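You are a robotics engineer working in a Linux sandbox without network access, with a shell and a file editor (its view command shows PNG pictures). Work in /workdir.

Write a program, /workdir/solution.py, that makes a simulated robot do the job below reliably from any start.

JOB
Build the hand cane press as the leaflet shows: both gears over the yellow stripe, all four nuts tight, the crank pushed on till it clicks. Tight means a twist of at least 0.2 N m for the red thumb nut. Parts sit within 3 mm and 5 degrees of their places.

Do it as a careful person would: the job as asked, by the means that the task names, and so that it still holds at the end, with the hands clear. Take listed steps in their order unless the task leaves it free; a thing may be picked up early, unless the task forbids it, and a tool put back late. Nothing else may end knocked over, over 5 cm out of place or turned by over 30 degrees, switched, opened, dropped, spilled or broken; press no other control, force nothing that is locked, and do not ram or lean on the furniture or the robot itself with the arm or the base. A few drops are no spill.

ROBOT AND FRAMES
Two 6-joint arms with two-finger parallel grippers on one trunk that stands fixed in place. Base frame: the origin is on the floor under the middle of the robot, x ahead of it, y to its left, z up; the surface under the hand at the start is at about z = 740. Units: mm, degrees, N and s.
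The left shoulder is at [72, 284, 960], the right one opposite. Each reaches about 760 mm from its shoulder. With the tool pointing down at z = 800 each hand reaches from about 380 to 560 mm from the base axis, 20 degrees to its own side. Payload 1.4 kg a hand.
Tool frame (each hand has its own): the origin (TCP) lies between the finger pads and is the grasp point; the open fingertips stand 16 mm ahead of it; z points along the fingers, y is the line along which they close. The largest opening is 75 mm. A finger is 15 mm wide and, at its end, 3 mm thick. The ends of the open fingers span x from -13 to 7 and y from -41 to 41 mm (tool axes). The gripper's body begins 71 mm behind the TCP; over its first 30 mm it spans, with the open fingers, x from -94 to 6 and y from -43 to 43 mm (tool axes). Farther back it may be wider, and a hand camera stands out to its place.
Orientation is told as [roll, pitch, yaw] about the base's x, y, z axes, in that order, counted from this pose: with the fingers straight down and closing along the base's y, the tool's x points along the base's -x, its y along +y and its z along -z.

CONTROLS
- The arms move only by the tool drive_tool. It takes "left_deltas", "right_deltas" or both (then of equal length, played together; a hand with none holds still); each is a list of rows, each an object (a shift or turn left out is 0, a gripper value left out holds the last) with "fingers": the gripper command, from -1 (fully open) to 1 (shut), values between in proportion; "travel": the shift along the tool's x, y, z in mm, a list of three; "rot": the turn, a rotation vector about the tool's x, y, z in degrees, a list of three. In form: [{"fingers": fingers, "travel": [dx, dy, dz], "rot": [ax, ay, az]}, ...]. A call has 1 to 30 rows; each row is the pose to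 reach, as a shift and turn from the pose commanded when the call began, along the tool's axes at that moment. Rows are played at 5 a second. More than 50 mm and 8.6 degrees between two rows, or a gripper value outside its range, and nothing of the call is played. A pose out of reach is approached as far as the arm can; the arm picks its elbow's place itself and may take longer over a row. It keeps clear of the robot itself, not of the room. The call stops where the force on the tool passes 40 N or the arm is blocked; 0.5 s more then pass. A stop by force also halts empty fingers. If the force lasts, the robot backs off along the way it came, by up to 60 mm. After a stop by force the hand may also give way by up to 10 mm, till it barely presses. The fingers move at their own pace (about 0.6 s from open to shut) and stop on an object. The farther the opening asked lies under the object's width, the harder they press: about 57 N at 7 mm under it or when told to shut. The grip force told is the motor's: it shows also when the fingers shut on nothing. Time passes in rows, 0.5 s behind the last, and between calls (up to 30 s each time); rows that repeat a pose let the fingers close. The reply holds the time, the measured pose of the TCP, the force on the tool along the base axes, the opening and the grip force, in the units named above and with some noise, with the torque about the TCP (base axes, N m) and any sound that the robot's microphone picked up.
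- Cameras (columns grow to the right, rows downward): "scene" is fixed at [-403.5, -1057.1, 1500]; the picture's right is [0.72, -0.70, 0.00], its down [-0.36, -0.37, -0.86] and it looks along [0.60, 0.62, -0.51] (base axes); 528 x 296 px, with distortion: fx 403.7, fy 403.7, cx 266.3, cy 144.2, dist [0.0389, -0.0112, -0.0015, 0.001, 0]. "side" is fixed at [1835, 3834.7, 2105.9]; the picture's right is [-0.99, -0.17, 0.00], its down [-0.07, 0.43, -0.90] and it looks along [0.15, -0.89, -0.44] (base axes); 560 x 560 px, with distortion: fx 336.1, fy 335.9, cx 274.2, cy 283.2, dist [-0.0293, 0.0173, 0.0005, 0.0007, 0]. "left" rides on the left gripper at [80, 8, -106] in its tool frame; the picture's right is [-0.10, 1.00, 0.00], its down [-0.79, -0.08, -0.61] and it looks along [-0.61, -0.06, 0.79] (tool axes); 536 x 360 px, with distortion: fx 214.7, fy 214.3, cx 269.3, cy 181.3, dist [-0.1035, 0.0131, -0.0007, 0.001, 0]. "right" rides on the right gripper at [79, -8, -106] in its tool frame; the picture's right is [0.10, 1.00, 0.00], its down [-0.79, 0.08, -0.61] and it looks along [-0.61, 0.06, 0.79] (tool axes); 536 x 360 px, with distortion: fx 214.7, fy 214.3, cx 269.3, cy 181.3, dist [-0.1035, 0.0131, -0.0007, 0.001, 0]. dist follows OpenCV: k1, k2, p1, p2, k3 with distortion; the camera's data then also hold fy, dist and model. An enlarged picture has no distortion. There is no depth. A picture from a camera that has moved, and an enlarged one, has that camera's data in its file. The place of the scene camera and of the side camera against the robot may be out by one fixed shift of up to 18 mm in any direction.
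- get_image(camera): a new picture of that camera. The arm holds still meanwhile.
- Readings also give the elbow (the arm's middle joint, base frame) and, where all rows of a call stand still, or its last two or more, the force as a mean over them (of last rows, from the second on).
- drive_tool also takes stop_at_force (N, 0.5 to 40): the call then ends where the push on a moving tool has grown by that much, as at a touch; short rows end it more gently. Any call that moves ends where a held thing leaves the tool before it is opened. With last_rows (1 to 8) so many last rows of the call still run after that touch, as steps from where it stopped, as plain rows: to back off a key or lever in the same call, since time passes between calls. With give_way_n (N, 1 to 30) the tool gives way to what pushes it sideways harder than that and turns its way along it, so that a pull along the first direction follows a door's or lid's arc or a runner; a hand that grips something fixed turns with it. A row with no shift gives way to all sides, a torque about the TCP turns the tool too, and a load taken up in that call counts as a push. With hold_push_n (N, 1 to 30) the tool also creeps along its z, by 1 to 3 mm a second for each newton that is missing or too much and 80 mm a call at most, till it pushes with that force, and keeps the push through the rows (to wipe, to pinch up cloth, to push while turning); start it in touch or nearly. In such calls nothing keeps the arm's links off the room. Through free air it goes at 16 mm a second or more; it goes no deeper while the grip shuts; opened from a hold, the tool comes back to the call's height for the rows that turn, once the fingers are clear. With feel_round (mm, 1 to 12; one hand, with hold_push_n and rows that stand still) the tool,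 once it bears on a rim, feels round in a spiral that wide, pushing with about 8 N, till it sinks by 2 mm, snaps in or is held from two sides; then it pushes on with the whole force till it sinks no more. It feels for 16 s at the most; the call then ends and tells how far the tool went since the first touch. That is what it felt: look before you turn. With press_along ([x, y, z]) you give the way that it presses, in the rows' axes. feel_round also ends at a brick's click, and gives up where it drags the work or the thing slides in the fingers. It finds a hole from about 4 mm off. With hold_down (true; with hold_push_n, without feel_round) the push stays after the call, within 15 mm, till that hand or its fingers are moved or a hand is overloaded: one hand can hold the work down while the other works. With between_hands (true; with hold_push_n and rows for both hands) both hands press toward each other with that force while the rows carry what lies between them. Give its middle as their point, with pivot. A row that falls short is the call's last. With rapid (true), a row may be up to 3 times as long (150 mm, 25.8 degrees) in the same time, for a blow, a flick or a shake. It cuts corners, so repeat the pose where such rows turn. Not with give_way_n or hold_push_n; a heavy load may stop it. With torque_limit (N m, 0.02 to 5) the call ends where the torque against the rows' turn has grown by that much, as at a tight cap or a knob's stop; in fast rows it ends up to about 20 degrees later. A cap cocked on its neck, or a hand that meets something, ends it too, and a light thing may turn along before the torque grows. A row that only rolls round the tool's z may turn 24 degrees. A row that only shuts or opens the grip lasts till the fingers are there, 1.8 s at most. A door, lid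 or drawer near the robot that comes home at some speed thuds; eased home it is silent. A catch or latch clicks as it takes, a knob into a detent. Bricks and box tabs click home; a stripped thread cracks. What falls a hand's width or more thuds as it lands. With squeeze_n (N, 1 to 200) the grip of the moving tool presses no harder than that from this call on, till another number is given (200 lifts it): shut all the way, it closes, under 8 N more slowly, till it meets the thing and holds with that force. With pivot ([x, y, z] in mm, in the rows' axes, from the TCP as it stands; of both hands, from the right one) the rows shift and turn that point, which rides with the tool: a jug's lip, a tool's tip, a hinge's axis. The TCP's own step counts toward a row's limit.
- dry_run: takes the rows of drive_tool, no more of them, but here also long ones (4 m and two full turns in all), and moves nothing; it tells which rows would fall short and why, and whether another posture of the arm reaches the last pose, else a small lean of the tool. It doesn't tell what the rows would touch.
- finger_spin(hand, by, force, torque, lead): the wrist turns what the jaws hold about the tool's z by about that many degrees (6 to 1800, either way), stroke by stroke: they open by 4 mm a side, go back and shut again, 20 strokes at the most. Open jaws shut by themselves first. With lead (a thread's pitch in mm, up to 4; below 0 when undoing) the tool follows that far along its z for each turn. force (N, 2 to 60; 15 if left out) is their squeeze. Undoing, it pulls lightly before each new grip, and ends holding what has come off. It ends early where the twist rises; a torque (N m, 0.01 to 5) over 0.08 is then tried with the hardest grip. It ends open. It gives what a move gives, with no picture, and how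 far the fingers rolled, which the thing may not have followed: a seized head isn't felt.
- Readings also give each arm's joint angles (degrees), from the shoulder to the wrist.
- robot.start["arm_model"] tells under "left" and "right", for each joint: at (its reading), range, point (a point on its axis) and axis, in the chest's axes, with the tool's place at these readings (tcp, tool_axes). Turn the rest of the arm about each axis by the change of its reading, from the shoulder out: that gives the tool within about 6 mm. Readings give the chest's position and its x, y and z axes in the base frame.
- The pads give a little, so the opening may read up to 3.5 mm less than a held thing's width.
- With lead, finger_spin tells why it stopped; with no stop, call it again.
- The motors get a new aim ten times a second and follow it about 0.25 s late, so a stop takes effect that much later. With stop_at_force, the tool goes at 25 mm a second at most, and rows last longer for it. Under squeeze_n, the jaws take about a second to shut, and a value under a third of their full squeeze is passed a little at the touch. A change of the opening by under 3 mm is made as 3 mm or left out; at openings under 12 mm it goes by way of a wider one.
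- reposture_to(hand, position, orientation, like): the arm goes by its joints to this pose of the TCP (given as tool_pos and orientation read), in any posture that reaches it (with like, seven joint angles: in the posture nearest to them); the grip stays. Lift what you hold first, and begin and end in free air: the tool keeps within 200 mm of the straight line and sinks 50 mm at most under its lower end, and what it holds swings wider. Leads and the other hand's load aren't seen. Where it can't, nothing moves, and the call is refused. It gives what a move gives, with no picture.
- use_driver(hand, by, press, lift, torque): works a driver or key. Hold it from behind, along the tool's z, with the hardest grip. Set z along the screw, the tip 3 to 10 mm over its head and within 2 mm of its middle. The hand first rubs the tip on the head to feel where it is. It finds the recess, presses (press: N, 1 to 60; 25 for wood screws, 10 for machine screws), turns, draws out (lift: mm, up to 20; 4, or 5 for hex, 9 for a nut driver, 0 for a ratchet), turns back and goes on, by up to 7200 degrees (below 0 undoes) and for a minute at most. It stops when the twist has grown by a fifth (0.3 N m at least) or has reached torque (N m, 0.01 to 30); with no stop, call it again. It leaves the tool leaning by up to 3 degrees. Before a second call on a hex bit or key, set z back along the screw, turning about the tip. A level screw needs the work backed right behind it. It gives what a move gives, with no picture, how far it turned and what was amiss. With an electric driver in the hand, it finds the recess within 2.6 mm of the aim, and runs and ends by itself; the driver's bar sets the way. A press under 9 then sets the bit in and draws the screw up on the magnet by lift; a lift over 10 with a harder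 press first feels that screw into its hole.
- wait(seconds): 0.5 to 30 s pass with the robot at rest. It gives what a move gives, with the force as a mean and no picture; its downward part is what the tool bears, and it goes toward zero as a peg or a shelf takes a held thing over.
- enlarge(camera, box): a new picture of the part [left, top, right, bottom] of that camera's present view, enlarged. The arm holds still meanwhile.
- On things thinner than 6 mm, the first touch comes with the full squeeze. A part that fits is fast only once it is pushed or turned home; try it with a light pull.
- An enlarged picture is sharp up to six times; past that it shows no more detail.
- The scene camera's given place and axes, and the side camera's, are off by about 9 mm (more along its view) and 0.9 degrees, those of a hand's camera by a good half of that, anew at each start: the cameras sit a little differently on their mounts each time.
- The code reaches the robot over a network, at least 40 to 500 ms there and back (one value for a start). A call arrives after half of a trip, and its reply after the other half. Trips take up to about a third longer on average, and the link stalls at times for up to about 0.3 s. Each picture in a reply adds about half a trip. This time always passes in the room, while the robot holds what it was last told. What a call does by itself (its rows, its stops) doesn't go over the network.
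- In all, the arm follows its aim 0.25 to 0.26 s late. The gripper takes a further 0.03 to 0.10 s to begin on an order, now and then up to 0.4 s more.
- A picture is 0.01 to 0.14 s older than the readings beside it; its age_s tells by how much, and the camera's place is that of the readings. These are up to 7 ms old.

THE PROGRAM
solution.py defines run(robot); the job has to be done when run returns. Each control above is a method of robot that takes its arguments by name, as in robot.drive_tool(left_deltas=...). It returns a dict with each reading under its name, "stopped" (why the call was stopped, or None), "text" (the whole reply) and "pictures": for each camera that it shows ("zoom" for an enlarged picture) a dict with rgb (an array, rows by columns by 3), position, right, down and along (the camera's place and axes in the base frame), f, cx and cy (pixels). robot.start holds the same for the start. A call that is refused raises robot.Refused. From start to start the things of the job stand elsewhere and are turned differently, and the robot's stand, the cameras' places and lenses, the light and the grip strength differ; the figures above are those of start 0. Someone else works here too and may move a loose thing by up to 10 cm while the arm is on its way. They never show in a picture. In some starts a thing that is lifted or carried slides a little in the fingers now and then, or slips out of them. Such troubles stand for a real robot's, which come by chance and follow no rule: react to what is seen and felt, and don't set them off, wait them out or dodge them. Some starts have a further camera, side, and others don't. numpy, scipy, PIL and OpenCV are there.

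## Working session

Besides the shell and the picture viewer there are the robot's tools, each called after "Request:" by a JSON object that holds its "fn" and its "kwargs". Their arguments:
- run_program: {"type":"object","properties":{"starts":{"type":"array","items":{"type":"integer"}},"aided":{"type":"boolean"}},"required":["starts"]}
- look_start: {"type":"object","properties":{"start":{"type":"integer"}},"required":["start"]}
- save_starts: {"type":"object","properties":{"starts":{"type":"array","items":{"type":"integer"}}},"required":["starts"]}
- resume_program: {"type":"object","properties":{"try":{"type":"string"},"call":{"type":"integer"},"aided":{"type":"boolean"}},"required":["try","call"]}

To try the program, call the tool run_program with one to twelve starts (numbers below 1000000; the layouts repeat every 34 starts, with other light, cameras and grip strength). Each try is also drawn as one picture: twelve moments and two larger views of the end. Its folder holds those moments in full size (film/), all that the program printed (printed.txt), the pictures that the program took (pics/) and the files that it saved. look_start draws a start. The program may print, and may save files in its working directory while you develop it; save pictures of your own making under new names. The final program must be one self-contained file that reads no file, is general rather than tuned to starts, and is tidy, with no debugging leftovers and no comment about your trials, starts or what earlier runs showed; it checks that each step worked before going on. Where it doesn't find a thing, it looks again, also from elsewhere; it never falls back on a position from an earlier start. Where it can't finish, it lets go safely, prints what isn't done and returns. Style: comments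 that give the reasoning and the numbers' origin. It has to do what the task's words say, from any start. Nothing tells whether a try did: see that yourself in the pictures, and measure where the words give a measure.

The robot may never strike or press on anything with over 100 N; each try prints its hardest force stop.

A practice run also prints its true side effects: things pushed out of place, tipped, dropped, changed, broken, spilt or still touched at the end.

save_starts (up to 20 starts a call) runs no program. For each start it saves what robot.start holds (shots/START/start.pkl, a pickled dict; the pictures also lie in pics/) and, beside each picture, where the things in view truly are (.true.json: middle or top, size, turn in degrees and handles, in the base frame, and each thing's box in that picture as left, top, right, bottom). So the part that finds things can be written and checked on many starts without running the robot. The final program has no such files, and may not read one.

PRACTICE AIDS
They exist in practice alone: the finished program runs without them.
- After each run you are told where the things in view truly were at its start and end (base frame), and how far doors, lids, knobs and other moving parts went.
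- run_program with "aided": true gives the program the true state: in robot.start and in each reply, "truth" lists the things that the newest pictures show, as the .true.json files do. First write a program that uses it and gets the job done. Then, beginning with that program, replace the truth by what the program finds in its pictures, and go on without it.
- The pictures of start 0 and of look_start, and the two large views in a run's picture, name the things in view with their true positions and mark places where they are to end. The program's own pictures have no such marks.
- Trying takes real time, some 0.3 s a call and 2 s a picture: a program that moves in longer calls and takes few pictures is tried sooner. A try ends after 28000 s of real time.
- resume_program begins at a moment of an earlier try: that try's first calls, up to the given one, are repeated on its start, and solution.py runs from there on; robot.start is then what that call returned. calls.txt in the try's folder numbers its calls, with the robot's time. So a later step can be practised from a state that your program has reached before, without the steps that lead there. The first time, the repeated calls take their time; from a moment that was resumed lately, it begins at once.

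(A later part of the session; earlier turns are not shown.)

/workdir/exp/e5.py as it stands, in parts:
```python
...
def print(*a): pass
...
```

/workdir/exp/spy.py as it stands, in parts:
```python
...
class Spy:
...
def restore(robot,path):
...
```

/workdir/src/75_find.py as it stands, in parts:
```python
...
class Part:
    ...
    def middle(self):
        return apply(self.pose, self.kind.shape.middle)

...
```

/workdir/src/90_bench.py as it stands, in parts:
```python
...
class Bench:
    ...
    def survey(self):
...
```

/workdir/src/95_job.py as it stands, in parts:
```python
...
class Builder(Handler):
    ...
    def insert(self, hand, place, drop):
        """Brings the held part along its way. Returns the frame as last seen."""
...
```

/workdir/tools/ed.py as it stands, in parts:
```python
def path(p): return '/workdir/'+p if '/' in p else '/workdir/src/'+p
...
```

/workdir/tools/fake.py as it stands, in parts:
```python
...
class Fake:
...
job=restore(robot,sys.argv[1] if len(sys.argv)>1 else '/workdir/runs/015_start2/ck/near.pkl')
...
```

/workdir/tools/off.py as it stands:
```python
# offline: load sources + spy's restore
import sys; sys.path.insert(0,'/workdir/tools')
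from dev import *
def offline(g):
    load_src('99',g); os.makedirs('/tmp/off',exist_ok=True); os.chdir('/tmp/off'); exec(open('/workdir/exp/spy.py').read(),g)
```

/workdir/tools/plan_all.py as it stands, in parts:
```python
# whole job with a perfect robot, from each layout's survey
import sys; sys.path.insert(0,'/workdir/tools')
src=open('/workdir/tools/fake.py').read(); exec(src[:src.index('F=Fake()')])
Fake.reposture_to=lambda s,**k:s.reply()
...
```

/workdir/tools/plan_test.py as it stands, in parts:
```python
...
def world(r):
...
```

Request:
{"fn": "run_program", "kwargs": {"starts": [158,159,160,161,162,163,164,165,166,167,168,169]}}

```text
start 158: the program ran to its end; ended at 130 s after 82 calls; force stops 0; side effects: none; picture: runs/039_start158/film.png
truly, at the start (base frame, mm): short-shafted roller middle [549.0, 357.0, 780.0], turned -110.0 degrees; hand press frame middle [584.0, 77.0, 831.0], turned -89.0 degrees; long-shafted roller middle [640.0, 363.0, 780.0], turned -113.0 degrees; juice pan middle [363.0, 417.0, 761.0], turned -158.0 degrees; pulp strainer middle [486.0, 264.0, 758.0], turned -78.0 degrees; feed plate middle [397.0, 317.0, 760.0], turned -78.0 degrees; brass bearing block middle [456.0, -80.0, 762.0], turned -90.0 degrees; white spacer block middle [500.0, -78.0, 775.0], turned 19.0 degrees; black top block middle [355.0, -91.0, 761.0], turned 136.0 degrees; clamp bridge middle [614.0, -80.0, 755.0], turned -90.0 degrees; brass bearing block middle [456.0, -155.0, 762.0], turned -90.0 degrees; white spacer block middle [487.0, -295.0, 771.0], turned -178.0 degrees; black top block middle [381.0, -155.0, 761.0], turned -90.0 degrees; clamp bridge middle [614.0, -155.0, 755.0], turned -90.0 degrees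; red thumb nut middle [448.0, -30.0, 751.0], turned 139.0 degrees; red thumb nut middle [329.0, -264.0, 752.0], turned -179.0 degrees
truly, at the end (base frame, mm): short-shafted roller middle [549.0, 357.0, 780.0], turned -110.0 degrees; hand press frame middle [584.0, 77.0, 831.0], turned -89.0 degrees; long-shafted roller middle [640.0, 363.0, 780.0], turned -113.0 degrees; juice pan middle [363.0, 417.0, 761.0], turned -158.0 degrees; pulp strainer middle [486.0, 264.0, 758.0], turned -78.0 degrees; feed plate middle [397.0, 317.0, 760.0], turned -78.0 degrees; brass bearing block middle [456.0, -80.0, 762.0], turned -90.0 degrees; white spacer block middle [500.0, -78.0, 775.0], turned 19.0 degrees; black top block middle [355.0, -91.0, 761.0], turned 136.0 degrees; clamp bridge middle [614.0, -80.0, 755.0], turned -90.0 degrees; brass bearing block middle [456.0, -155.0, 762.0], turned -90.0 degrees; white spacer block middle [487.0, -295.0, 771.0], turned -178.0 degrees; black top block middle [381.0, -155.0, 761.0], turned -90.0 degrees; clamp bridge middle [614.0, -155.0, 755.0], turned -90.0 degrees; red thumb nut middle [448.0, -30.0, 751.0], turned 139.0 degrees; red thumb nut middle [329.0, -264.0, 752.0], turned -179.0 degrees
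18

start 159: the program ran to its end; ended at 75 s after 52 calls; force stops 0; side effects: none; picture: runs/039_start159/film.png
truly, at the start (base frame, mm): short-shafted roller middle [549.0, 307.0, 780.0], turned -118.0 degrees; hand press frame middle [573.0, 30.0, 831.0], turned -87.0 degrees; long-shafted roller middle [640.0, 313.0, 780.0], turned -121.0 degrees; juice pan middle [458.0, 345.0, 761.0], turned -78.0 degrees; pulp strainer middle [486.0, 214.0, 758.0], turned -78.0 degrees; feed plate middle [397.0, 267.0, 760.0], turned -78.0 degrees; brass bearing block middle [456.0, -130.0, 762.0], turned -90.0 degrees; white spacer block middle [496.0, -147.0, 775.0], turned -33.0 degrees; black top block middle [359.0, -95.0, 761.0], turned 59.0 degrees; clamp bridge middle [592.0, -110.0, 755.0], turned 92.0 degrees; brass bearing block middle [458.0, -318.0, 762.0], turned 33.0 degrees; white spacer block middle [501.0, -226.0, 775.0], turned -19.0 degrees; black top block middle [378.0, -163.0, 761.0], turned -158.0 degrees; clamp bridge middle [614.0, -205.0, 755.0], turned -90.0 degrees; red thumb nut middle [657.0, -350.0, 750.0], turned -46.0 degrees; red thumb nut middle [439.0, -267.0, 756.0], turned -90.0 degrees
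truly, at the end (base frame, mm): short-shafted roller middle [549.0, 307.0, 780.0], turned -118.0 degrees; hand press frame middle [573.0, 30.0, 831.0], turned -87.0 degrees; long-shafted roller middle [640.0, 313.0, 780.0], turned -121.0 degrees; juice pan middle [458.0, 345.0, 761.0], turned -78.0 degrees; pulp strainer middle [486.0, 214.0, 758.0], turned -78.0 degrees; feed plate middle [397.0, 267.0, 760.0], turned -78.0 degrees; brass bearing block middle [456.0, -130.0, 762.0], turned -90.0 degrees; white spacer block middle [496.0, -147.0, 775.0], turned -33.0 degrees; black top block middle [359.0, -95.0, 761.0], turned 59.0 degrees; clamp bridge middle [592.0, -110.0, 755.0], turned 92.0 degrees; brass bearing block middle [458.0, -318.0, 762.0], turned 33.0 degrees; white spacer block middle [501.0, -226.0, 775.0], turned -19.0 degrees; black top block middle [378.0, -163.0, 761.0], turned -158.0 degrees; clamp bridge middle [614.0, -205.0, 755.0], turned -90.0 degrees; red thumb nut middle [657.0, -350.0, 750.0], turned -46.0 degrees; red thumb nut middle [439.0, -267.0, 756.0], turned -90.0 degrees
18

start 160: the program ran to its end; ended at 76 s after 52 calls; force stops 0; side effects: none; picture: runs/039_start160/film.png
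truly, at the start (base frame, mm): short-shafted roller middle [549.0, 357.0, 780.0], turned -111.0 degrees; hand press frame middle [563.0, 90.0, 831.0], turned -90.0 degrees; long-shafted roller middle [640.0, 363.0, 780.0], turned -113.0 degrees; juice pan middle [375.0, 430.0, 761.0], turned 179.0 degrees; pulp strainer middle [486.0, 264.0, 758.0], turned -78.0 degrees; feed plate middle [397.0, 317.0, 760.0], turned -78.0 degrees; brass bearing block middle [418.0, -119.0, 762.0], turned 81.0 degrees; white spacer block middle [469.0, -84.0, 775.0], turned 172.0 degrees; black top block middle [381.0, -44.0, 761.0], turned -98.0 degrees; clamp bridge middle [603.0, -68.0, 755.0], turned -8.0 degrees; brass bearing block middle [512.0, -212.0, 762.0], turned 141.0 degrees; white spacer block middle [495.0, -154.0, 775.0], turned 61.0 degrees; black top block middle [419.0, -168.0, 761.0], turned 78.0 degrees; clamp bridge middle [614.0, -155.0, 755.0], turned -90.0 degrees; red thumb nut middle [354.0, -141.0, 756.0], turned -38.0 degrees; red thumb nut middle [421.0, -264.0, 756.0], turned 169.0 degrees
truly, at the end (base frame, mm): short-shafted roller middle [549.0, 357.0, 780.0], turned -111.0 degrees; hand press frame middle [563.0, 90.0, 831.0], turned -90.0 degrees; long-shafted roller middle [640.0, 363.0, 780.0], turned -113.0 degrees; juice pan middle [375.0, 430.0, 761.0], turned 179.0 degrees; pulp strainer middle [486.0, 264.0, 758.0], turned -78.0 degrees; feed plate middle [397.0, 317.0, 760.0], turned -78.0 degrees; brass bearing block middle [418.0, -119.0, 762.0], turned 81.0 degrees; white spacer block middle [469.0, -84.0, 775.0], turned 172.0 degrees; black top block middle [381.0, -44.0, 761.0], turned -98.0 degrees; clamp bridge middle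 [603.0, -68.0, 755.0], turned -8.0 degrees; brass bearing block middle [512.0, -212.0, 762.0], turned 141.0 degrees; white spacer block middle [495.0, -154.0, 775.0], turned 61.0 degrees; black top block middle [419.0, -168.0, 761.0], turned 78.0 degrees; clamp bridge middle [614.0, -155.0, 755.0], turned -90.0 degrees; red thumb nut middle [354.0, -141.0, 756.0], turned -38.0 degrees; red thumb nut middle [421.0, -264.0, 756.0], turned 169.0 degrees
18

start 161: the program ran to its end; ended at 78 s after 52 calls; force stops 0; side effects: none; picture: runs/039_start161/film.png
truly, at the start (base frame, mm): short-shafted roller middle [549.0, 407.0, 780.0], turned -111.0 degrees; hand press frame middle [581.0, 132.0, 831.0], turned -90.0 degrees; long-shafted roller middle [640.0, 413.0, 780.0], turned -113.0 degrees; juice pan middle [377.0, 486.0, 761.0], turned -24.0 degrees; pulp strainer middle [486.0, 314.0, 758.0], turned -78.0 degrees; feed plate middle [397.0, 367.0, 760.0], turned -78.0 degrees; brass bearing block middle [456.0, -30.0, 762.0], turned -90.0 degrees; white spacer block middle [501.0, -12.0, 775.0], turned -42.0 degrees; black top block middle [401.0, 21.0, 758.0], turned 145.0 degrees; clamp bridge middle [614.0, -30.0, 755.0], turned -90.0 degrees; brass bearing block middle [456.0, -105.0, 762.0], turned -90.0 degrees; white spacer block middle [513.0, -271.0, 753.0], turned -30.0 degrees; black top block middle [381.0, -105.0, 761.0], turned -90.0 degrees; clamp bridge middle [518.0, -100.0, 755.0], turned -79.0 degrees; red thumb nut middle [360.0, -155.0, 756.0], turned 57.0 degrees; red thumb nut middle [439.0, -167.0, 756.0], turned -90.0 degrees
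truly, at the end (base frame, mm): short-shafted roller middle [549.0, 407.0, 780.0], turned -111.0 degrees; hand press frame middle [581.0, 132.0, 831.0], turned -90.0 degrees; long-shafted roller middle [640.0, 413.0, 780.0], turned -113.0 degrees; juice pan middle [377.0, 486.0, 761.0], turned -24.0 degrees; pulp strainer middle [486.0, 314.0, 758.0], turned -78.0 degrees; feed plate middle [397.0, 367.0, 760.0], turned -78.0 degrees; brass bearing block middle [456.0, -30.0, 762.0], turned -90.0 degrees; white spacer block middle [501.0, -12.0, 775.0], turned -42.0 degrees; black top block middle [401.0, 21.0, 758.0], turned 145.0 degrees; clamp bridge middle [614.0, -30.0, 755.0], turned -90.0 degrees; brass bearing block middle [456.0, -105.0, 762.0], turned -90.0 degrees; white spacer block middle [513.0, -271.0, 753.0], turned -30.0 degrees; black top block middle [381.0, -105.0, 761.0], turned -90.0 degrees; clamp bridge middle [518.0, -100.0, 755.0], turned -79.0 degrees; red thumb nut middle [360.0, -155.0, 756.0], turned 57.0 degrees; red thumb nut middle [439.0, -167.0, 756.0], turned -90.0 degrees
18

start 162: the program ran to its end; ended at 70 s after 52 calls; force stops 0; side effects: none; picture: runs/039_start162/film.png
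truly, at the start (base frame, mm): short-shafted roller middle [543.0, 306.0, 780.0], turned -119.0 degrees; hand press frame middle [565.0, 33.0, 831.0], turned -88.0 degrees; long-shafted roller middle [634.0, 311.0, 780.0], turned -122.0 degrees; juice pan middle [453.0, 345.0, 761.0], turned -79.0 degrees; pulp strainer middle [478.0, 214.0, 758.0], turned -79.0 degrees; feed plate middle [390.0, 268.0, 760.0], turned -79.0 degrees; brass bearing block middle [456.0, -130.0, 762.0], turned -90.0 degrees; white spacer block middle [497.0, -113.0, 775.0], turned 18.0 degrees; black top block middle [370.0, -169.0, 761.0], turned 90.0 degrees; clamp bridge middle [614.0, -130.0, 755.0], turned -90.0 degrees; brass bearing block middle [445.0, -267.0, 762.0], turned 123.0 degrees; white spacer block middle [451.0, -191.0, 775.0], turned -69.0 degrees; black top block middle [367.0, -226.0, 761.0], turned 165.0 degrees; clamp bridge middle [539.0, -291.0, 755.0], turned -160.0 degrees; red thumb nut middle [356.0, -336.0, 756.0], turned -7.0 degrees; red thumb nut middle [361.0, -94.0, 756.0], turned -4.0 degrees
truly, at the end (base frame, mm): short-shafted roller middle [543.0, 306.0, 780.0], turned -119.0 degrees; hand press frame middle [565.0, 33.0, 831.0], turned -88.0 degrees; long-shafted roller middle [634.0, 311.0, 780.0], turned -122.0 degrees; juice pan middle [453.0, 345.0, 761.0], turned -79.0 degrees; pulp strainer middle [478.0, 214.0, 758.0], turned -79.0 degrees; feed plate middle [390.0, 268.0, 760.0], turned -79.0 degrees; brass bearing block middle [456.0, -130.0, 762.0], turned -90.0 degrees; white spacer block middle [497.0, -113.0, 775.0], turned 18.0 degrees; black top block middle [370.0, -169.0, 761.0], turned 90.0 degrees; clamp bridge middle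 [614.0, -130.0, 755.0], turned -90.0 degrees; brass bearing block middle [445.0, -267.0, 762.0], turned 123.0 degrees; white spacer block middle [451.0, -191.0, 775.0], turned -69.0 degrees; black top block middle [367.0, -226.0, 761.0], turned 165.0 degrees; clamp bridge middle [539.0, -291.0, 755.0], turned -160.0 degrees; red thumb nut middle [356.0, -336.0, 756.0], turned -7.0 degrees; red thumb nut middle [361.0, -94.0, 756.0], turned -4.0 degrees
18

start 163: the program ran to its end; ended at 78 s after 52 calls; force stops 0; side effects: none; picture: runs/039_start163/film.png
truly, at the start (base frame, mm): short-shafted roller middle [499.0, 407.0, 780.0], turned -129.0 degrees; hand press frame middle [529.0, 132.0, 831.0], turned -94.0 degrees; long-shafted roller middle [590.0, 413.0, 780.0], turned -132.0 degrees; juice pan middle [378.0, 534.0, 753.0], turned 10.0 degrees; pulp strainer middle [436.0, 314.0, 758.0], turned -78.0 degrees; feed plate middle [325.0, 354.0, 760.0], turned 91.0 degrees; brass bearing block middle [373.0, -21.0, 762.0], turned -39.0 degrees; white spacer block middle [481.0, -30.0, 775.0], turned -90.0 degrees; black top block middle [307.0, -46.0, 761.0], turned 21.0 degrees; clamp bridge middle [564.0, -30.0, 755.0], turned -90.0 degrees; brass bearing block middle [406.0, -105.0, 762.0], turned -90.0 degrees; white spacer block middle [481.0, -105.0, 775.0], turned -90.0 degrees; black top block middle [317.0, -159.0, 761.0], turned -63.0 degrees; clamp bridge middle [564.0, -105.0, 755.0], turned -90.0 degrees; red thumb nut middle [353.0, -218.0, 756.0], turned -163.0 degrees; red thumb nut middle [389.0, -167.0, 756.0], turned -90.0 degrees
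truly, at the end (base frame, mm): short-shafted roller middle [499.0, 407.0, 780.0], turned -129.0 degrees; hand press frame middle [529.0, 132.0, 831.0], turned -94.0 degrees; long-shafted roller middle [590.0, 413.0, 780.0], turned -132.0 degrees; juice pan middle [378.0, 534.0, 753.0], turned 10.0 degrees; pulp strainer middle [436.0, 314.0, 758.0], turned -78.0 degrees; feed plate middle [325.0, 354.0, 760.0], turned 91.0 degrees; brass bearing block middle [373.0, -21.0, 762.0], turned -39.0 degrees; white spacer block middle [481.0, -30.0, 775.0], turned -90.0 degrees; black top block middle [307.0, -46.0, 761.0], turned 21.0 degrees; clamp bridge middle [564.0, -30.0, 755.0], turned -90.0 degrees; brass bearing block middle [406.0, -105.0, 762.0], turned -90.0 degrees; white spacer block middle [481.0, -105.0, 775.0], turned -90.0 degrees; black top block middle [317.0, -159.0, 761.0], turned -63.0 degrees; clamp bridge middle [564.0, -105.0, 755.0], turned -90.0 degrees; red thumb nut middle [353.0, -218.0, 756.0], turned -163.0 degrees; red thumb nut middle [389.0, -167.0, 756.0], turned -90.0 degrees
18

start 164: the program ran to its end; ended at 73 s after 52 calls; force stops 0; side effects: none; picture: runs/039_start164/film.png
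truly, at the start (base frame, mm): short-shafted roller middle [549.0, 457.0, 780.0], turned -110.0 degrees; hand press frame middle [563.0, 190.0, 831.0], turned -90.0 degrees; long-shafted roller middle [640.0, 463.0, 780.0], turned -113.0 degrees; juice pan middle [372.0, 538.0, 761.0], turned 26.0 degrees; pulp strainer middle [486.0, 364.0, 758.0], turned -78.0 degrees; feed plate middle [397.0, 417.0, 760.0], turned -78.0 degrees; brass bearing block middle [364.0, 32.0, 762.0], turned -1.0 degrees; white spacer block middle [531.0, 20.0, 775.0], turned -90.0 degrees; black top block middle [439.0, 84.0, 753.0], turned -110.0 degrees; clamp bridge middle [614.0, 20.0, 755.0], turned -90.0 degrees; brass bearing block middle [477.0, -107.0, 762.0], turned -127.0 degrees; white spacer block middle [480.0, -40.0, 775.0], turned -97.0 degrees; black top block middle [381.0, -55.0, 761.0], turned -90.0 degrees; clamp bridge middle [614.0, -55.0, 755.0], turned -90.0 degrees; red thumb nut middle [365.0, -144.0, 756.0], turned 57.0 degrees; red thumb nut middle [427.0, -41.0, 756.0], turned -87.0 degrees
truly, at the end (base frame, mm): short-shafted roller middle [549.0, 457.0, 780.0], turned -110.0 degrees; hand press frame middle [563.0, 190.0, 831.0], turned -90.0 degrees; long-shafted roller middle [640.0, 463.0, 780.0], turned -113.0 degrees; juice pan middle [372.0, 538.0, 761.0], turned 26.0 degrees; pulp strainer middle [486.0, 364.0, 758.0], turned -78.0 degrees; feed plate middle [397.0, 417.0, 760.0], turned -78.0 degrees; brass bearing block middle [364.0, 32.0, 762.0], turned -1.0 degrees; white spacer block middle [531.0, 20.0, 775.0], turned -90.0 degrees; black top block middle [439.0, 84.0, 753.0], turned -110.0 degrees; clamp bridge middle [614.0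, 20.0, 755.0], turned -90.0 degrees; brass bearing block middle [477.0, -107.0, 762.0], turned -127.0 degrees; white spacer block middle [480.0, -40.0, 775.0], turned -97.0 degrees; black top block middle [381.0, -55.0, 761.0], turned -90.0 degrees; clamp bridge middle [614.0, -55.0, 755.0], turned -90.0 degrees; red thumb nut middle [365.0, -144.0, 756.0], turned 57.0 degrees; red thumb nut middle [427.0, -41.0, 756.0], turned -87.0 degrees
18

start 165: the program ran to its end; ended at 93 s after 52 calls; force stops 0; side effects: none; picture: runs/039_start165/film.png
truly, at the start (base frame, mm): short-shafted roller middle [549.0, 407.0, 780.0], turned -118.0 degrees; hand press frame middle [568.0, 132.0, 831.0], turned -93.0 degrees; long-shafted roller middle [640.0, 413.0, 780.0], turned -121.0 degrees; juice pan middle [458.0, 445.0, 761.0], turned -78.0 degrees; pulp strainer middle [486.0, 314.0, 758.0], turned -78.0 degrees; feed plate middle [397.0, 367.0, 760.0], turned -78.0 degrees; brass bearing block middle [412.0, -5.0, 762.0], turned -95.0 degrees; white spacer block middle [493.0, -46.0, 775.0], turned -114.0 degrees; black top block middle [354.0, -14.0, 761.0], turned -10.0 degrees; clamp bridge middle [614.0, -30.0, 755.0], turned -90.0 degrees; brass bearing block middle [596.0, -263.0, 758.0], turned -15.0 degrees; white spacer block middle [483.0, -131.0, 775.0], turned 165.0 degrees; black top block middle [401.0, -93.0, 761.0], turned -139.0 degrees; clamp bridge middle [614.0, -105.0, 755.0], turned -90.0 degrees; red thumb nut middle [363.0, -146.0, 756.0], turned 120.0 degrees; red thumb nut middle [439.0, -167.0, 756.0], turned -90.0 degrees
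truly, at the end (base frame, mm): short-shafted roller middle [549.0, 407.0, 780.0], turned -118.0 degrees; hand press frame middle [568.0, 132.0, 831.0], turned -93.0 degrees; long-shafted roller middle [640.0, 413.0, 780.0], turned -121.0 degrees; juice pan middle [458.0, 445.0, 761.0], turned -78.0 degrees; pulp strainer middle [486.0, 314.0, 758.0], turned -78.0 degrees; feed plate middle [397.0, 367.0, 760.0], turned -78.0 degrees; brass bearing block middle [412.0, -5.0, 762.0], turned -95.0 degrees; white spacer block middle [493.0, -46.0, 775.0], turned -114.0 degrees; black top block middle [354.0, -14.0, 761.0], turned -10.0 degrees; clamp bridge middle [614.0, -30.0, 755.0], turned -90.0 degrees; brass bearing block middle [596.0, -263.0, 758.0], turned -15.0 degrees; white spacer block middle [483.0, -131.0, 775.0], turned 165.0 degrees; black top block middle [401.0, -93.0, 761.0], turned -139.0 degrees; clamp bridge middle [614.0, -105.0, 755.0], turned -90.0 degrees; red thumb nut middle [363.0, -146.0, 756.0], turned 120.0 degrees; red thumb nut middle [439.0, -167.0, 756.0], turned -90.0 degrees
18

start 166: the program ran to its end; ended at 79 s after 52 calls; force stops 0; side effects: none; picture: runs/039_start166/film.png
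truly, at the start (base frame, mm): short-shafted roller middle [599.0, 357.0, 780.0], turned -121.0 degrees; hand press frame middle [613.0, 90.0, 831.0], turned -90.0 degrees; long-shafted roller middle [690.0, 363.0, 780.0], turned -124.0 degrees; juice pan middle [508.0, 395.0, 761.0], turned -78.0 degrees; pulp strainer middle [536.0, 264.0, 758.0], turned -78.0 degrees; feed plate middle [396.0, 380.0, 758.0], turned -74.0 degrees; brass bearing block middle [506.0, -80.0, 762.0], turned -90.0 degrees; white spacer block middle [581.0, -80.0, 775.0], turned -90.0 degrees; black top block middle [437.0, -11.0, 753.0], turned 96.0 degrees; clamp bridge middle [664.0, -80.0, 755.0], turned -90.0 degrees; brass bearing block middle [516.0, -205.0, 762.0], turned -38.0 degrees; white spacer block middle [559.0, -127.0, 775.0], turned 79.0 degrees; black top block middle [406.0, -126.0, 761.0], turned -131.0 degrees; clamp bridge middle [630.0, -184.0, 755.0], turned -97.0 degrees; red thumb nut middle [435.0, -186.0, 756.0], turned -114.0 degrees; red thumb nut middle [465.0, -229.0, 756.0], turned -90.0 degrees
truly, at the end (base frame, mm): short-shafted roller middle [599.0, 357.0, 780.0], turned -121.0 degrees; hand press frame middle [613.0, 90.0, 831.0], turned -90.0 degrees; long-shafted roller middle [690.0, 363.0, 780.0], turned -124.0 degrees; juice pan middle [508.0, 395.0, 761.0], turned -78.0 degrees; pulp strainer middle [536.0, 264.0, 758.0], turned -78.0 degrees; feed plate middle [396.0, 380.0, 758.0], turned -74.0 degrees; brass bearing block middle [506.0, -80.0, 762.0], turned -90.0 degrees; white spacer block middle [581.0, -80.0, 775.0], turned -90.0 degrees; black top block middle [437.0, -11.0, 753.0], turned 96.0 degrees; clamp bridge middle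 [664.0, -80.0, 755.0], turned -90.0 degrees; brass bearing block middle [516.0, -205.0, 762.0], turned -38.0 degrees; white spacer block middle [559.0, -127.0, 775.0], turned 79.0 degrees; black top block middle [406.0, -126.0, 761.0], turned -131.0 degrees; clamp bridge middle [630.0, -184.0, 755.0], turned -97.0 degrees; red thumb nut middle [435.0, -186.0, 756.0], turned -114.0 degrees; red thumb nut middle [465.0, -229.0, 756.0], turned -90.0 degrees
18

start 167: the program ran to its end; ended at 75 s after 55 calls; force stops 0; side effects: none; picture: runs/039_start167/film.png
truly, at the start (base frame, mm): short-shafted roller middle [583.0, 271.0, 780.0], turned -113.0 degrees; hand press frame middle [625.0, -17.0, 831.0], turned -90.0 degrees; long-shafted roller middle [673.0, 284.0, 780.0], turned -116.0 degrees; juice pan middle [490.0, 302.0, 761.0], turned -74.0 degrees; pulp strainer middle [528.0, 173.0, 758.0], turned -74.0 degrees; feed plate middle [435.0, 219.0, 760.0], turned -74.0 degrees; brass bearing block middle [506.0, -180.0, 762.0], turned -90.0 degrees; white spacer block middle [543.0, -197.0, 775.0], turned 19.0 degrees; black top block middle [417.0, -153.0, 761.0], turned -110.0 degrees; clamp bridge middle [664.0, -180.0, 755.0], turned -90.0 degrees; brass bearing block middle [526.0, -303.0, 762.0], turned 129.0 degrees; white spacer block middle [581.0, -255.0, 775.0], turned -90.0 degrees; black top block middle [431.0, -255.0, 761.0], turned -90.0 degrees; clamp bridge middle [640.0, -279.0, 755.0], turned 108.0 degrees; red thumb nut middle [431.0, -317.0, 756.0], turned -90.0 degrees; red thumb nut middle [489.0, -317.0, 756.0], turned -90.0 degrees
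truly, at the end (base frame, mm): short-shafted roller middle [583.0, 271.0, 780.0], turned -113.0 degrees; hand press frame middle [625.0, -17.0, 831.0], turned -90.0 degrees; long-shafted roller middle [673.0, 284.0, 780.0], turned -116.0 degrees; juice pan middle [490.0, 302.0, 761.0], turned -74.0 degrees; pulp strainer middle [528.0, 173.0, 758.0], turned -74.0 degrees; feed plate middle [435.0, 219.0, 760.0], turned -74.0 degrees; brass bearing block middle [506.0, -180.0, 762.0], turned -90.0 degrees; white spacer block middle [543.0, -197.0, 775.0], turned 19.0 degrees; black top block middle [417.0, -153.0, 761.0], turned -110.0 degrees; clamp bridge middle [664.0, -180.0, 755.0], turned -90.0 degrees; brass bearing block middle [526.0, -303.0, 762.0], turned 129.0 degrees; white spacer block middle [581.0, -255.0, 775.0], turned -90.0 degrees; black top block middle [431.0, -255.0, 761.0], turned -90.0 degrees; clamp bridge middle [640.0, -279.0, 755.0], turned 108.0 degrees; red thumb nut middle [431.0, -317.0, 756.0], turned -90.0 degrees; red thumb nut middle [489.0, -317.0, 756.0], turned -90.0 degrees
18

start 168: the program ran to its end; ended at 79 s after 52 calls; force stops 0; side effects: none; picture: runs/039_start168/film.png
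truly, at the start (base frame, mm): short-shafted roller middle [599.0, 307.0, 780.0], turned -121.0 degrees; hand press frame middle [613.0, 40.0, 831.0], turned -90.0 degrees; long-shafted roller middle [690.0, 313.0, 780.0], turned -124.0 degrees; juice pan middle [466.0, 423.0, 759.0], turned -102.0 degrees; pulp strainer middle [536.0, 214.0, 758.0], turned -78.0 degrees; feed plate middle [447.0, 267.0, 760.0], turned -78.0 degrees; brass bearing block middle [435.0, -159.0, 762.0], turned -109.0 degrees; white spacer block middle [581.0, -130.0, 775.0], turned -90.0 degrees; black top block middle [407.0, -100.0, 761.0], turned 35.0 degrees; clamp bridge middle [664.0, -130.0, 755.0], turned -90.0 degrees; brass bearing block middle [536.0, -299.0, 762.0], turned -70.0 degrees; white spacer block middle [549.0, -243.0, 775.0], turned 115.0 degrees; black top block middle [483.0, -98.0, 761.0], turned -106.0 degrees; clamp bridge middle [664.0, -205.0, 755.0], turned -90.0 degrees; red thumb nut middle [404.0, -337.0, 756.0], turned -25.0 degrees; red thumb nut middle [462.0, -252.0, 756.0], turned -50.0 degrees
truly, at the end (base frame, mm): short-shafted roller middle [599.0, 307.0, 780.0], turned -121.0 degrees; hand press frame middle [613.0, 40.0, 831.0], turned -90.0 degrees; long-shafted roller middle [690.0, 313.0, 780.0], turned -124.0 degrees; juice pan middle [466.0, 423.0, 759.0], turned -102.0 degrees; pulp strainer middle [536.0, 214.0, 758.0], turned -78.0 degrees; feed plate middle [447.0, 267.0, 760.0], turned -78.0 degrees; brass bearing block middle [435.0, -159.0, 762.0], turned -109.0 degrees; white spacer block middle [581.0, -130.0, 775.0], turned -90.0 degrees; black top block middle [407.0, -100.0, 761.0], turned 35.0 degrees; clamp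 bridge middle [664.0, -130.0, 755.0], turned -90.0 degrees; brass bearing block middle [536.0, -299.0, 762.0], turned -70.0 degrees; white spacer block middle [549.0, -243.0, 775.0], turned 115.0 degrees; black top block middle [483.0, -98.0, 761.0], turned -106.0 degrees; clamp bridge middle [664.0, -205.0, 755.0], turned -90.0 degrees; red thumb nut middle [404.0, -337.0, 756.0], turned -25.0 degrees; red thumb nut middle [462.0, -252.0, 756.0], turned -50.0 degrees
18

start 169: the program ran to its end; ended at 73 s after 52 calls; force stops 0; side effects: none; picture: runs/039_start169/film.png
truly, at the start (base frame, mm): short-shafted roller middle [549.0, 357.0, 780.0], turned -124.0 degrees; hand press frame middle [559.0, 86.0, 831.0], turned -88.0 degrees; long-shafted roller middle [640.0, 363.0, 780.0], turned -127.0 degrees; juice pan middle [378.0, 480.0, 757.0], turned -155.0 degrees; pulp strainer middle [486.0, 264.0, 758.0], turned -78.0 degrees; feed plate middle [397.0, 317.0, 760.0], turned -78.0 degrees; brass bearing block middle [423.0, -53.0, 762.0], turned -78.0 degrees; white spacer block middle [496.0, -87.0, 775.0], turned 43.0 degrees; black top block middle [381.0, -80.0, 761.0], turned -90.0 degrees; clamp bridge middle [614.0, -80.0, 755.0], turned -90.0 degrees; brass bearing block middle [576.0, -286.0, 762.0], turned 106.0 degrees; white spacer block middle [470.0, -169.0, 775.0], turned 164.0 degrees; black top block middle [362.0, -167.0, 761.0], turned 51.0 degrees; clamp bridge middle [560.0, -177.0, 755.0], turned -62.0 degrees; red thumb nut middle [381.0, -217.0, 756.0], turned -90.0 degrees; red thumb nut middle [439.0, -217.0, 756.0], turned -90.0 degrees
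truly, at the end (base frame, mm): short-shafted roller middle [549.0, 357.0, 780.0], turned -124.0 degrees; hand press frame middle [559.0, 86.0, 831.0], turned -88.0 degrees; long-shafted roller middle [640.0, 363.0, 780.0], turned -127.0 degrees; juice pan middle [378.0, 480.0, 757.0], turned -155.0 degrees; pulp strainer middle [486.0, 264.0, 758.0], turned -78.0 degrees; feed plate middle [397.0, 317.0, 760.0], turned -78.0 degrees; brass bearing block middle [423.0, -53.0, 762.0], turned -78.0 degrees; white spacer block middle [496.0, -87.0, 775.0], turned 43.0 degrees; black top block middle [381.0, -80.0, 761.0], turned -90.0 degrees; clamp bridge middle [614.0, -80.0, 755.0], turned -90.0 degrees; brass bearing block middle [576.0, -286.0, 762.0], turned 106.0 degrees; white spacer block middle [470.0, -169.0, 775.0], turned 164.0 degrees; black top block middle [362.0, -167.0, 761.0], turned 51.0 degrees; clamp bridge middle [560.0, -177.0, 755.0], turned -62.0 degrees; red thumb nut middle [381.0, -217.0, 756.0], turned -90.0 degrees; red thumb nut middle [439.0, -217.0, 756.0], turned -90.0 degrees
18
```

```bash
cd /workdir; ls tools; python3 tools/plan_all.py 039_start158; cat > /tmp/chk.py <<'E'
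import sys; sys.path.insert(0,'/workdir/tools')
src=open('/workdir/tools/fake.py').read(); exec(src[:src.index('F=Fake()')])
for n in range(158,170):
    F=Fake(); job=restore(Spy(F),f'/workdir/runs/039_start{n}/ck/survey.pkl')
    print(n,' '.join(f"{p.kind.name[:3]}{p.middle[:2].round().astype(int).tolist()}".replace(' ','') for p in job.world.parts))
E
python3 /tmp/chk.py
```

```text
boss_test.py
build.sh
caught.py
dev.py
ed.py
fake.py
fr.py
held.py
hold_test.py
insp.py
kin.py
lg.sh
miss.py
mkheld.py
mkinsp.py
mont.py
nutrel.py
nutrel2.py
nutstat.py
off.py
ov.py
ovs.py
partsP.py
pat.py
pk.py
placestat.py
plan_all.py
plan_test.py
pm.py
screwstat.py
snags.py
sum.py
survey_test.py
tile.py
truth.py
vis.py
039_start158 [442.  77.] near(putl[334,239]) nut(stroke150/-25) nut(stroke135/-40) nut(putr[403,-104] stroke155/-15) crank(c14 [90]) T777 cpu26
158 fee[391,322] cra[561,-253] nut[442,-26] nut[404,-267] nut[469,-217] bra[452,-151] bra[452,-76] lon[632,367] sho[543,361] pan[343,416] str[480,269] whi[477,-294] bri[610,-150] bri[606,-76] bla[350,-88] bla[374,-155] whi[496,-74] nut[324,-258]
159 fee[391,268] nut[439,-269] nut[523,-343] nut[369,-241] nut[649,-348] bra[458,-321] bra[453,-131] lon[631,311] sho[543,307] str[480,215] whi[498,-228] whi[492,-146] bri[613,-202] bri[590,-110] bla[356,-96] bla[376,-164] cra[577,-291] pan[452,346]
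160 fee[376,323] cra[577,-257] nut[416,-258] nut[383,-293] nut[486,-306] nut[345,-136] bra[505,-206] sho[528,364] lon[617,371] pan[350,435] str[466,272] whi[458,-77] whi[489,-146] bri[608,-143] bri[592,-57] bla[371,-39] bla[411,-162] bra[411,-113]
161 fee[398,374] nut[451,-160] nut[603,-256] nut[371,-149] nut[378,-210] bra[469,-98] bra[466,-23] lon[638,421] sho[551,415] pan[378,494] str[489,323] whi[508,-4] whi[524,-263] bri[531,-92] bri[624,-21] bla[391,-99] bla[408,27] cra[533,-181]
162 fee[404,262] cra[642,-311] nut[369,-100] nut[391,-305] nut[359,-346] bra[462,-137] sho[555,296] lon[646,297] pan[470,337] str[490,206] whi[457,-200] whi[502,-120] bri[621,-139] bri[542,-301] bla[372,-235] bla[376,-178] nut[460,-360] bra[449,-276]
163 fee[341,348] cra[457,-208] nut[360,-226] nut[314,-239] nut[398,-175] nut[425,-226] bra[384,-27] lon[606,402] sho[518,399] str[453,307] whi[489,-39] whi[488,-115] bri[573,-44] bri[573,-115] bla[325,-164] bla[316,-51] bra[416,-111] pan[396,528]
164 fee[391,416] nut[420,-43] nut[451,-214] nut[356,-148] nut[446,1] bra[467,-113] sho[544,457] lon[634,459] pan[367,538] str[480,363] whi[473,-42] bri[607,-56] bri[605,14] bla[373,-58] cra[584,-131] bra[355,28] whi[521,18] bla[428,76]
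165 fee[385,371] nut[360,-145] nut[358,-94] nut[438,-165] nut[464,-193] bra[408,-1] lon[627,416] sho[535,411] pan[445,453] str[475,319] whi[486,-42] whi[479,-126] bri[608,-27] bri[613,-97] bla[349,-9] bla[397,-89] cra[576,-189] bra[591,-261]
166 nut[454,-231] nut[424,-188] nut[479,-287] nut[543,-359] bra[505,-205] bra[495,-79] sho[586,354] lon[675,361] str[522,263] whi[545,-126] whi[569,-78] bri[621,-183] bri[652,-82] bla[394,-126] fee[380,378] cra[588,-240] pan[492,394] bla[423,-9]
167 fee[419,229] nut[490,-306] nut[525,-400] nut[432,-307] nut[403,-207] lon[653,304] sho[565,288] pan[471,314] str[512,186] whi[576,-239] bri[639,-261] bri[665,-166] bla[414,-144] bla[431,-247] cra[632,-326] bra[499,-166] bra[528,-292] whi[536,-182]
168 fee[442,261] cra[630,-304] nut[441,-260] nut[445,-309] nut[503,-368] nut[380,-344] bra[418,-167] sho[596,296] lon[684,299] str[529,205] whi[564,-141] whi[530,-255] bri[646,-217] bri[646,-144] bla[391,-107] bla[469,-106] bra[516,-311] pan[463,417]
169 fee[387,328] nut[418,-260] nut[445,-209] nut[387,-211] sho[538,370] str[477,274] whi[474,-159] whi[496,-76] bla[366,-161] bla[381,-76] cra[586,-229] nut[489,-289] bra[424,-41] bra[582,-277] lon[626,378] pan[362,492] bri[567,-164] bri[613,-70]
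```

```bash
cd /workdir; tools/build.sh 99; rm -rf /tmp/src_040; cp -r src /tmp/src_040; cp solution.py /tmp/solution_040.py; grep -n -i -E "\b(trial|trials|start [0-9]|starts [0-9]|layout|earlier run|debug|todo|truth|aided|open\(|pickle|print\()" solution.py; awk '{ if (length($0)>m) m=length($0) } END {print m}' solution.py; cat src/00_head.py; diff /tmp/solution_035.py solution.py | head -150
```

```text
2590:        print(f'Stopped, as {trouble}. Not done: {", ".join(builder.left_to_do())}.')
2593:        print(f'Put in, but not clearly seen in place: {", ".join(builder.doubts)}.')
130
"""Builds the hand cane press as its leaflet shows.

The arms are soft and their readings are off by some mm and degrees, so all that needs accuracy is done by
sight: solid models of the parts are fitted to the edges in the hand cameras' pictures, and the press frame
serves as a gauge for the arms. The program finds the frame and the loose parts, and draws the frame to where
both hands can reach into it. Then, step by step, it takes a part, looks how it lies in the fingers, lines it
up with the frame as seen in the same view, feeds it in gently and looks whether it sits. The nuts are run
down stroke by stroke till the wrist feels the twist, and the crank is pushed on till the microphone hears it
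click. After a mishap the hands are emptied, what is missing is sought again, and the step is repeated.
"""
import contextlib
import itertools

import cv2
import numpy as np
from scipy.optimize import least_squares
from scipy.spatial import ConvexHull
from scipy.spatial.transform import Rotation

cv2.setNumThreads(1)

1217c1217,1221
<         """How far points lie behind the far edge of the nearer board, where the leaflet and the wall begin."""
---
>         """How far points lie behind the far edge of the nearer board, where the leaflet and the wall begin.
> 
>         Parts may hide that edge. The leaflet stands behind the frame, so there is room up to the frame's back,
>         and beside the leaflet for a roller more.
>         """
1220c1224
<         far = [max([e[:, 1].max() for e in ends if s * e[:, 0].mean() > 0] + [80]) for s in (-1, 1)]
---
>         far = [max([e[:, 1].max() for e in ends if s * e[:, 0].mean() > 0] + [least]) for s, least in ((-1, 125), (1, 80))]
1240c1244
<     """Looks for all parts that are not among the known ones; returns those found."""
---
>     """Looks for all parts that are not among the known ones. Returns those found, and points where others may lie."""
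1257a1262,1264
>     def missing(kind):
>         return SOUGHT[kind] - sum(kind is (SHORT if part.kind is LONG else part.kind) for part in parts)
> 
1261c1268
<         for _ in range(SOUGHT[kind] - sum(kind is (SHORT if part.kind is LONG else part.kind) for part in parts)):
---
>         for _ in range(missing(kind)):
1281c1288,1292
<     return parts[len(known):]
---
>     hints = []
>     for score, part, _, _ in sorted((entry for kind in SOUGHT if missing(kind) for entry in tried[kind]), key=lambda e: -e[0]):
>         if score > 0.3 and possible(part) and all(norm(part.middle - point) > 40 for point in hints):
>             hints.append(part.middle)
>     return parts[len(known):], hints
1474c1485
<         return (corners[:, 2] - self.ground.height(corners)).min() - CRADLE * (kind in ROLLERS)
---
>         return (corners[:, 2] - (TABLE_Z + BOARD + CRADLE if kind in ROLLERS else self.ground.height(corners))).min()
1625a1637,1639
>         # To put it down just as it lies would gain nothing.
>         alike = np.einsum('ijk,ljk->il', poses[:, :3, :3], (part.pose @ kind.twins)[:, :3, :3]).max(1) > 2.95
>         extra[alike & (norm(poses[:, :3, 3] - part.pose[:3, 3]) < 20)] = np.inf
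1848c1862
<         """Adds to the world the missing parts that the pictures show."""
---
>         """Adds to the world the missing parts that the pictures show. Returns them, and points where others may lie."""
1851c1865
<         found = find_parts(pictures, world.ground, world.press, known)
---
>         found, hints = find_parts(pictures, world.ground, world.press, known)
1857c1871,1888
<         return found
---
>         return found, hints
> 
>     def search(self, point, distance=310, margin=170):
>         """Looks for missing parts round a point, first with the hand that is nearer."""
>         side = 1 if point[1] > 0 else -1
>         for hand, turned in ((self.hands[side], 0), (self.hands[side], 30 * side), (self.hands[-side], 0)):
>             picture = self.overview(hand, point, turned, distance, margin)
>             if picture is not None and self.note_parts([picture])[0]:
>                 return True
>         return False
> 
>     def all_found(self):
>         return len(self.world.parts) >= sum(SOUGHT.values())
> 
>     def look_round(self, again):
>         """A tour, then a closer look at whatever was nearly like a missing part. False if no part turns up."""
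>         found, hints = self.note_parts(self.tour(again))
>         return any([found] + [self.search(point, 240, 80) for point in hints[:4] if not self.all_found()])
1863,1864c1894,1895
<         if len(self.world.parts) < sum(SOUGHT.values()):
<             self.note_parts(self.tour(again=True))
---
>         if not self.all_found():
>             self.look_round(again=True)
1915,1923d1945
<     def search(self, point):
<         """Looks for missing parts round a point, first with the hand that is nearer."""
<         side = 1 if point[1] > 0 else -1
<         for hand, turned in ((self.hands[side], 0), (self.hands[side], 30 * side), (self.hands[-side], 0)):
<             picture = self.overview(hand, point, turned, margin=170)
<             if picture is not None and self.note_parts([picture]):
<                 return True
<         return False
< 
2079c2101,2102
<         way = ways[(middles[:, 0] > 427) & (world.ground.within(world.ground.table, middles) > 70)].max(initial=0)
---
>         # It stops some 10 mm short of the goal, and then nine tenths of its depth or more stand on the table.
>         way = ways[(middles[:, 0] > 427) & (world.ground.within(world.ground.table, middles) > 52)].max(initial=0)
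2217c2240
<         for _ in range(10):
---
>         for n in range(12):
2220c2243
<                 if not self.note_parts(self.tour()) and not self.note_parts(self.tour(again=True)):
---
>                 if not self.look_round(again=False) and not self.look_round(again=True):
2227,2228c2250,2252
<             # A second grip after a stop on the way is better than one poor grip.
<             if direct[part, side] > 15 and any(self.move(p, ends, worth=direct[part, side] - 2) for p in loose):
---
>             # A second grip after a stop on the way is better than one poor grip, unless such stops haven't helped.
>             poor = direct[part, side] > 15 if n < 4 else direct[part, side] == np.inf
>             if poor and any(self.move(p, ends, worth=direct[part, side] - 2) for p in loose):
2491a2516
>                 seated |= place.turns > 8 and stroke.height < 3      # the light grip may slip before the twist ends a stroke
```

Request:
{"fn": "run_program", "kwargs": {"starts": [117,122]}}

```text
start 117: the program ran to its end; ended at 2725 s after 1462 calls; force stops 0; side effects: none; picture: runs/040_start117/film.png
truly, at the start (base frame, mm): short-shafted roller middle [648.0, 279.0, 780.0], turned -127.0 degrees; hand press frame middle [663.0, -10.0, 831.0], turned -90.0 degrees; long-shafted roller middle [739.0, 277.0, 780.0], turned -129.0 degrees; juice pan middle [551.0, 321.0, 761.0], turned 95.0 degrees; pulp strainer middle [577.0, 192.0, 758.0], turned -83.0 degrees; feed plate middle [455.0, 278.0, 759.0], turned 61.0 degrees; brass bearing block middle [521.0, -198.0, 762.0], turned 128.0 degrees; white spacer block middle [631.0, -180.0, 775.0], turned -90.0 degrees; black top block middle [504.0, -136.0, 758.0],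 turned -161.0 degrees; clamp bridge middle [714.0, -178.0, 755.0], turned -145.0 degrees; brass bearing block middle [556.0, -255.0, 762.0], turned -90.0 degrees; white spacer block middle [577.0, -300.0, 775.0], turned -104.0 degrees; black top block middle [481.0, -255.0, 761.0], turned -90.0 degrees; clamp bridge middle [714.0, -255.0, 755.0], turned -90.0 degrees; red thumb nut middle [454.0, -305.0, 756.0], turned -179.0 degrees; red thumb nut middle [539.0, -317.0, 756.0], turned -90.0 degrees
truly, at the end (base frame, mm): short-shafted roller middle [464.0, -2.0, 812.0], turned 0.0 degrees; hand press frame middle [464.0, -9.0, 831.0], turned -90.0 degrees; long-shafted roller middle [463.0, -12.0, 866.0], turned 180.0 degrees; juice pan middle [463.0, -10.0, 768.0], turned -89.0 degrees; pulp strainer middle [462.0, -8.0, 769.0], turned -89.0 degrees; feed plate middle [404.0, -9.0, 840.0], turned -90.0 degrees; brass bearing block middle [464.0, -74.0, 799.0], turned 90.0 degrees; white spacer block middle [464.0, 55.0, 840.0], turned -90.0 degrees; black top block middle [464.0, 55.0, 880.0], turned -90.0 degrees; clamp bridge middle [463.0, -74.0, 901.0], turned -91.0 degrees; brass bearing block middle [464.0, 55.0, 799.0], turned -90.0 degrees; white spacer block middle [463.0, -74.0, 840.0], turned -90.0 degrees; black top block middle [463.0, -73.0, 880.0], turned -90.0 degrees; clamp bridge middle [464.0, 54.0, 901.0], turned -90.0 degrees; red thumb nut middle [434.0, -73.0, 916.0], turned 117.0 degrees; red thumb nut middle [494.0, -74.0, 916.0], turned -69.0 degrees

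start 122: the program ran to its end; ended at 2633 s after 1287 calls; force stops 0; side effects: none; picture: runs/040_start122/film.png
truly, at the start (base frame, mm): short-shafted roller middle [549.0, 407.0, 780.0], turned -123.0 degrees; hand press frame middle [554.0, 137.0, 831.0], turned -89.0 degrees; long-shafted roller middle [640.0, 413.0, 780.0], turned -125.0 degrees; juice pan middle [458.0, 445.0, 761.0], turned -78.0 degrees; pulp strainer middle [486.0, 314.0, 758.0], turned -78.0 degrees; feed plate middle [337.0, 429.0, 757.0], turned 94.0 degrees; brass bearing block middle [415.0, 23.0, 759.0], turned 171.0 degrees; white spacer block middle [469.0, -43.0, 775.0], turned 65.0 degrees; black top block middle [391.0, -36.0, 761.0], turned 173.0 degrees; clamp bridge middle [614.0, -30.0, 755.0], turned -90.0 degrees; brass bearing block middle [454.0, -97.0, 762.0], turned 169.0 degrees; white spacer block middle [505.0, -147.0, 775.0], turned -10.0 degrees; black top block middle [376.0, -93.0, 761.0], turned 179.0 degrees; clamp bridge middle [614.0, -105.0, 755.0], turned -90.0 degrees; red thumb nut middle [368.0, -148.0, 756.0], turned -162.0 degrees; red thumb nut middle [365.0, 19.0, 751.0], turned 143.0 degrees
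truly, at the end (base frame, mm): short-shafted roller middle [439.0, 143.0, 812.0], turned -176.0 degrees; hand press frame middle [439.0, 136.0, 831.0], turned -86.0 degrees; long-shafted roller middle [439.0, 134.0, 866.0], turned -176.0 degrees; juice pan middle [439.0, 136.0, 768.0], turned -86.0 degrees; pulp strainer middle [438.0, 136.0, 769.0], turned -86.0 degrees; feed plate middle [379.0, 133.0, 840.0], turned -86.0 degrees; brass bearing block middle [435.0, 200.0, 799.0], turned -86.0 degrees; white spacer block middle [443.0, 72.0, 840.0], turned 94.0 degrees; black top block middle [435.0, 201.0, 880.0], turned 94.0 degrees; clamp bridge middle [433.0, 201.0, 901.0], turned -86.0 degrees; brass bearing block middle [444.0, 72.0, 799.0], turned 94.0 degrees; white spacer block middle [434.0, 201.0, 840.0], turned 94.0 degrees; black top block middle [443.0, 72.0, 880.0], turned -86.0 degrees; clamp bridge middle [442.0, 71.0, 901.0], turned -86.0 degrees; red thumb nut middle [464.0, 202.0, 916.0], turned -122.0 degrees; red thumb nut middle [405.0, 198.0, 916.0], turned 153.0 degrees
```

```bash
cd /workdir; cmp solution.py /tmp/solution_040.py && echo same; for r in 040_start117 040_start122; do ls -l --time-style=full-iso runs/$r | awk '{print $6,$7,$9}'; echo "printed:"; cat runs/$r/printed.txt; ls runs/$r/film; done; ls -l --time-style=full-iso /tmp/solution_040.py; ls runs | tail -3
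```

```text
same
  
1970-01-01 00:00:00.000000000 calls.txt
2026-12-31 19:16:42.390204621 film
1970-01-01 00:00:00.000000000 film.png
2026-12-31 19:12:28.967328669 pics
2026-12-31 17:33:42.529381529 printed.txt
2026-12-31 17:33:42.149346676 solution.py
printed:
00_0s.png
01_51s.png
02_155s.png
03_248s.png
04_384s.png
05_727s.png
06_898s.png
07_1231s.png
08_1522s.png
09_1881s.png
10_2570s.png
11_2725s.png
  
1970-01-01 00:00:00.000000000 calls.txt
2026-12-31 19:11:01.982194096 film
1970-01-01 00:00:00.000000000 film.png
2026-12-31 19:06:27.681524430 pics
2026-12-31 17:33:43.084010426 printed.txt
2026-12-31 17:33:42.738400024 solution.py
printed:
00_0s.png
01_62s.png
02_155s.png
03_251s.png
04_391s.png
05_599s.png
06_920s.png
07_1137s.png
08_1403s.png
09_1729s.png
10_2239s.png
11_2633s.png
-rw-r--r-- 1 agent agent 144129 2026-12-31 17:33:00.555836014 +0000 /tmp/solution_040.py
039_start169
040_start117
040_start122
```

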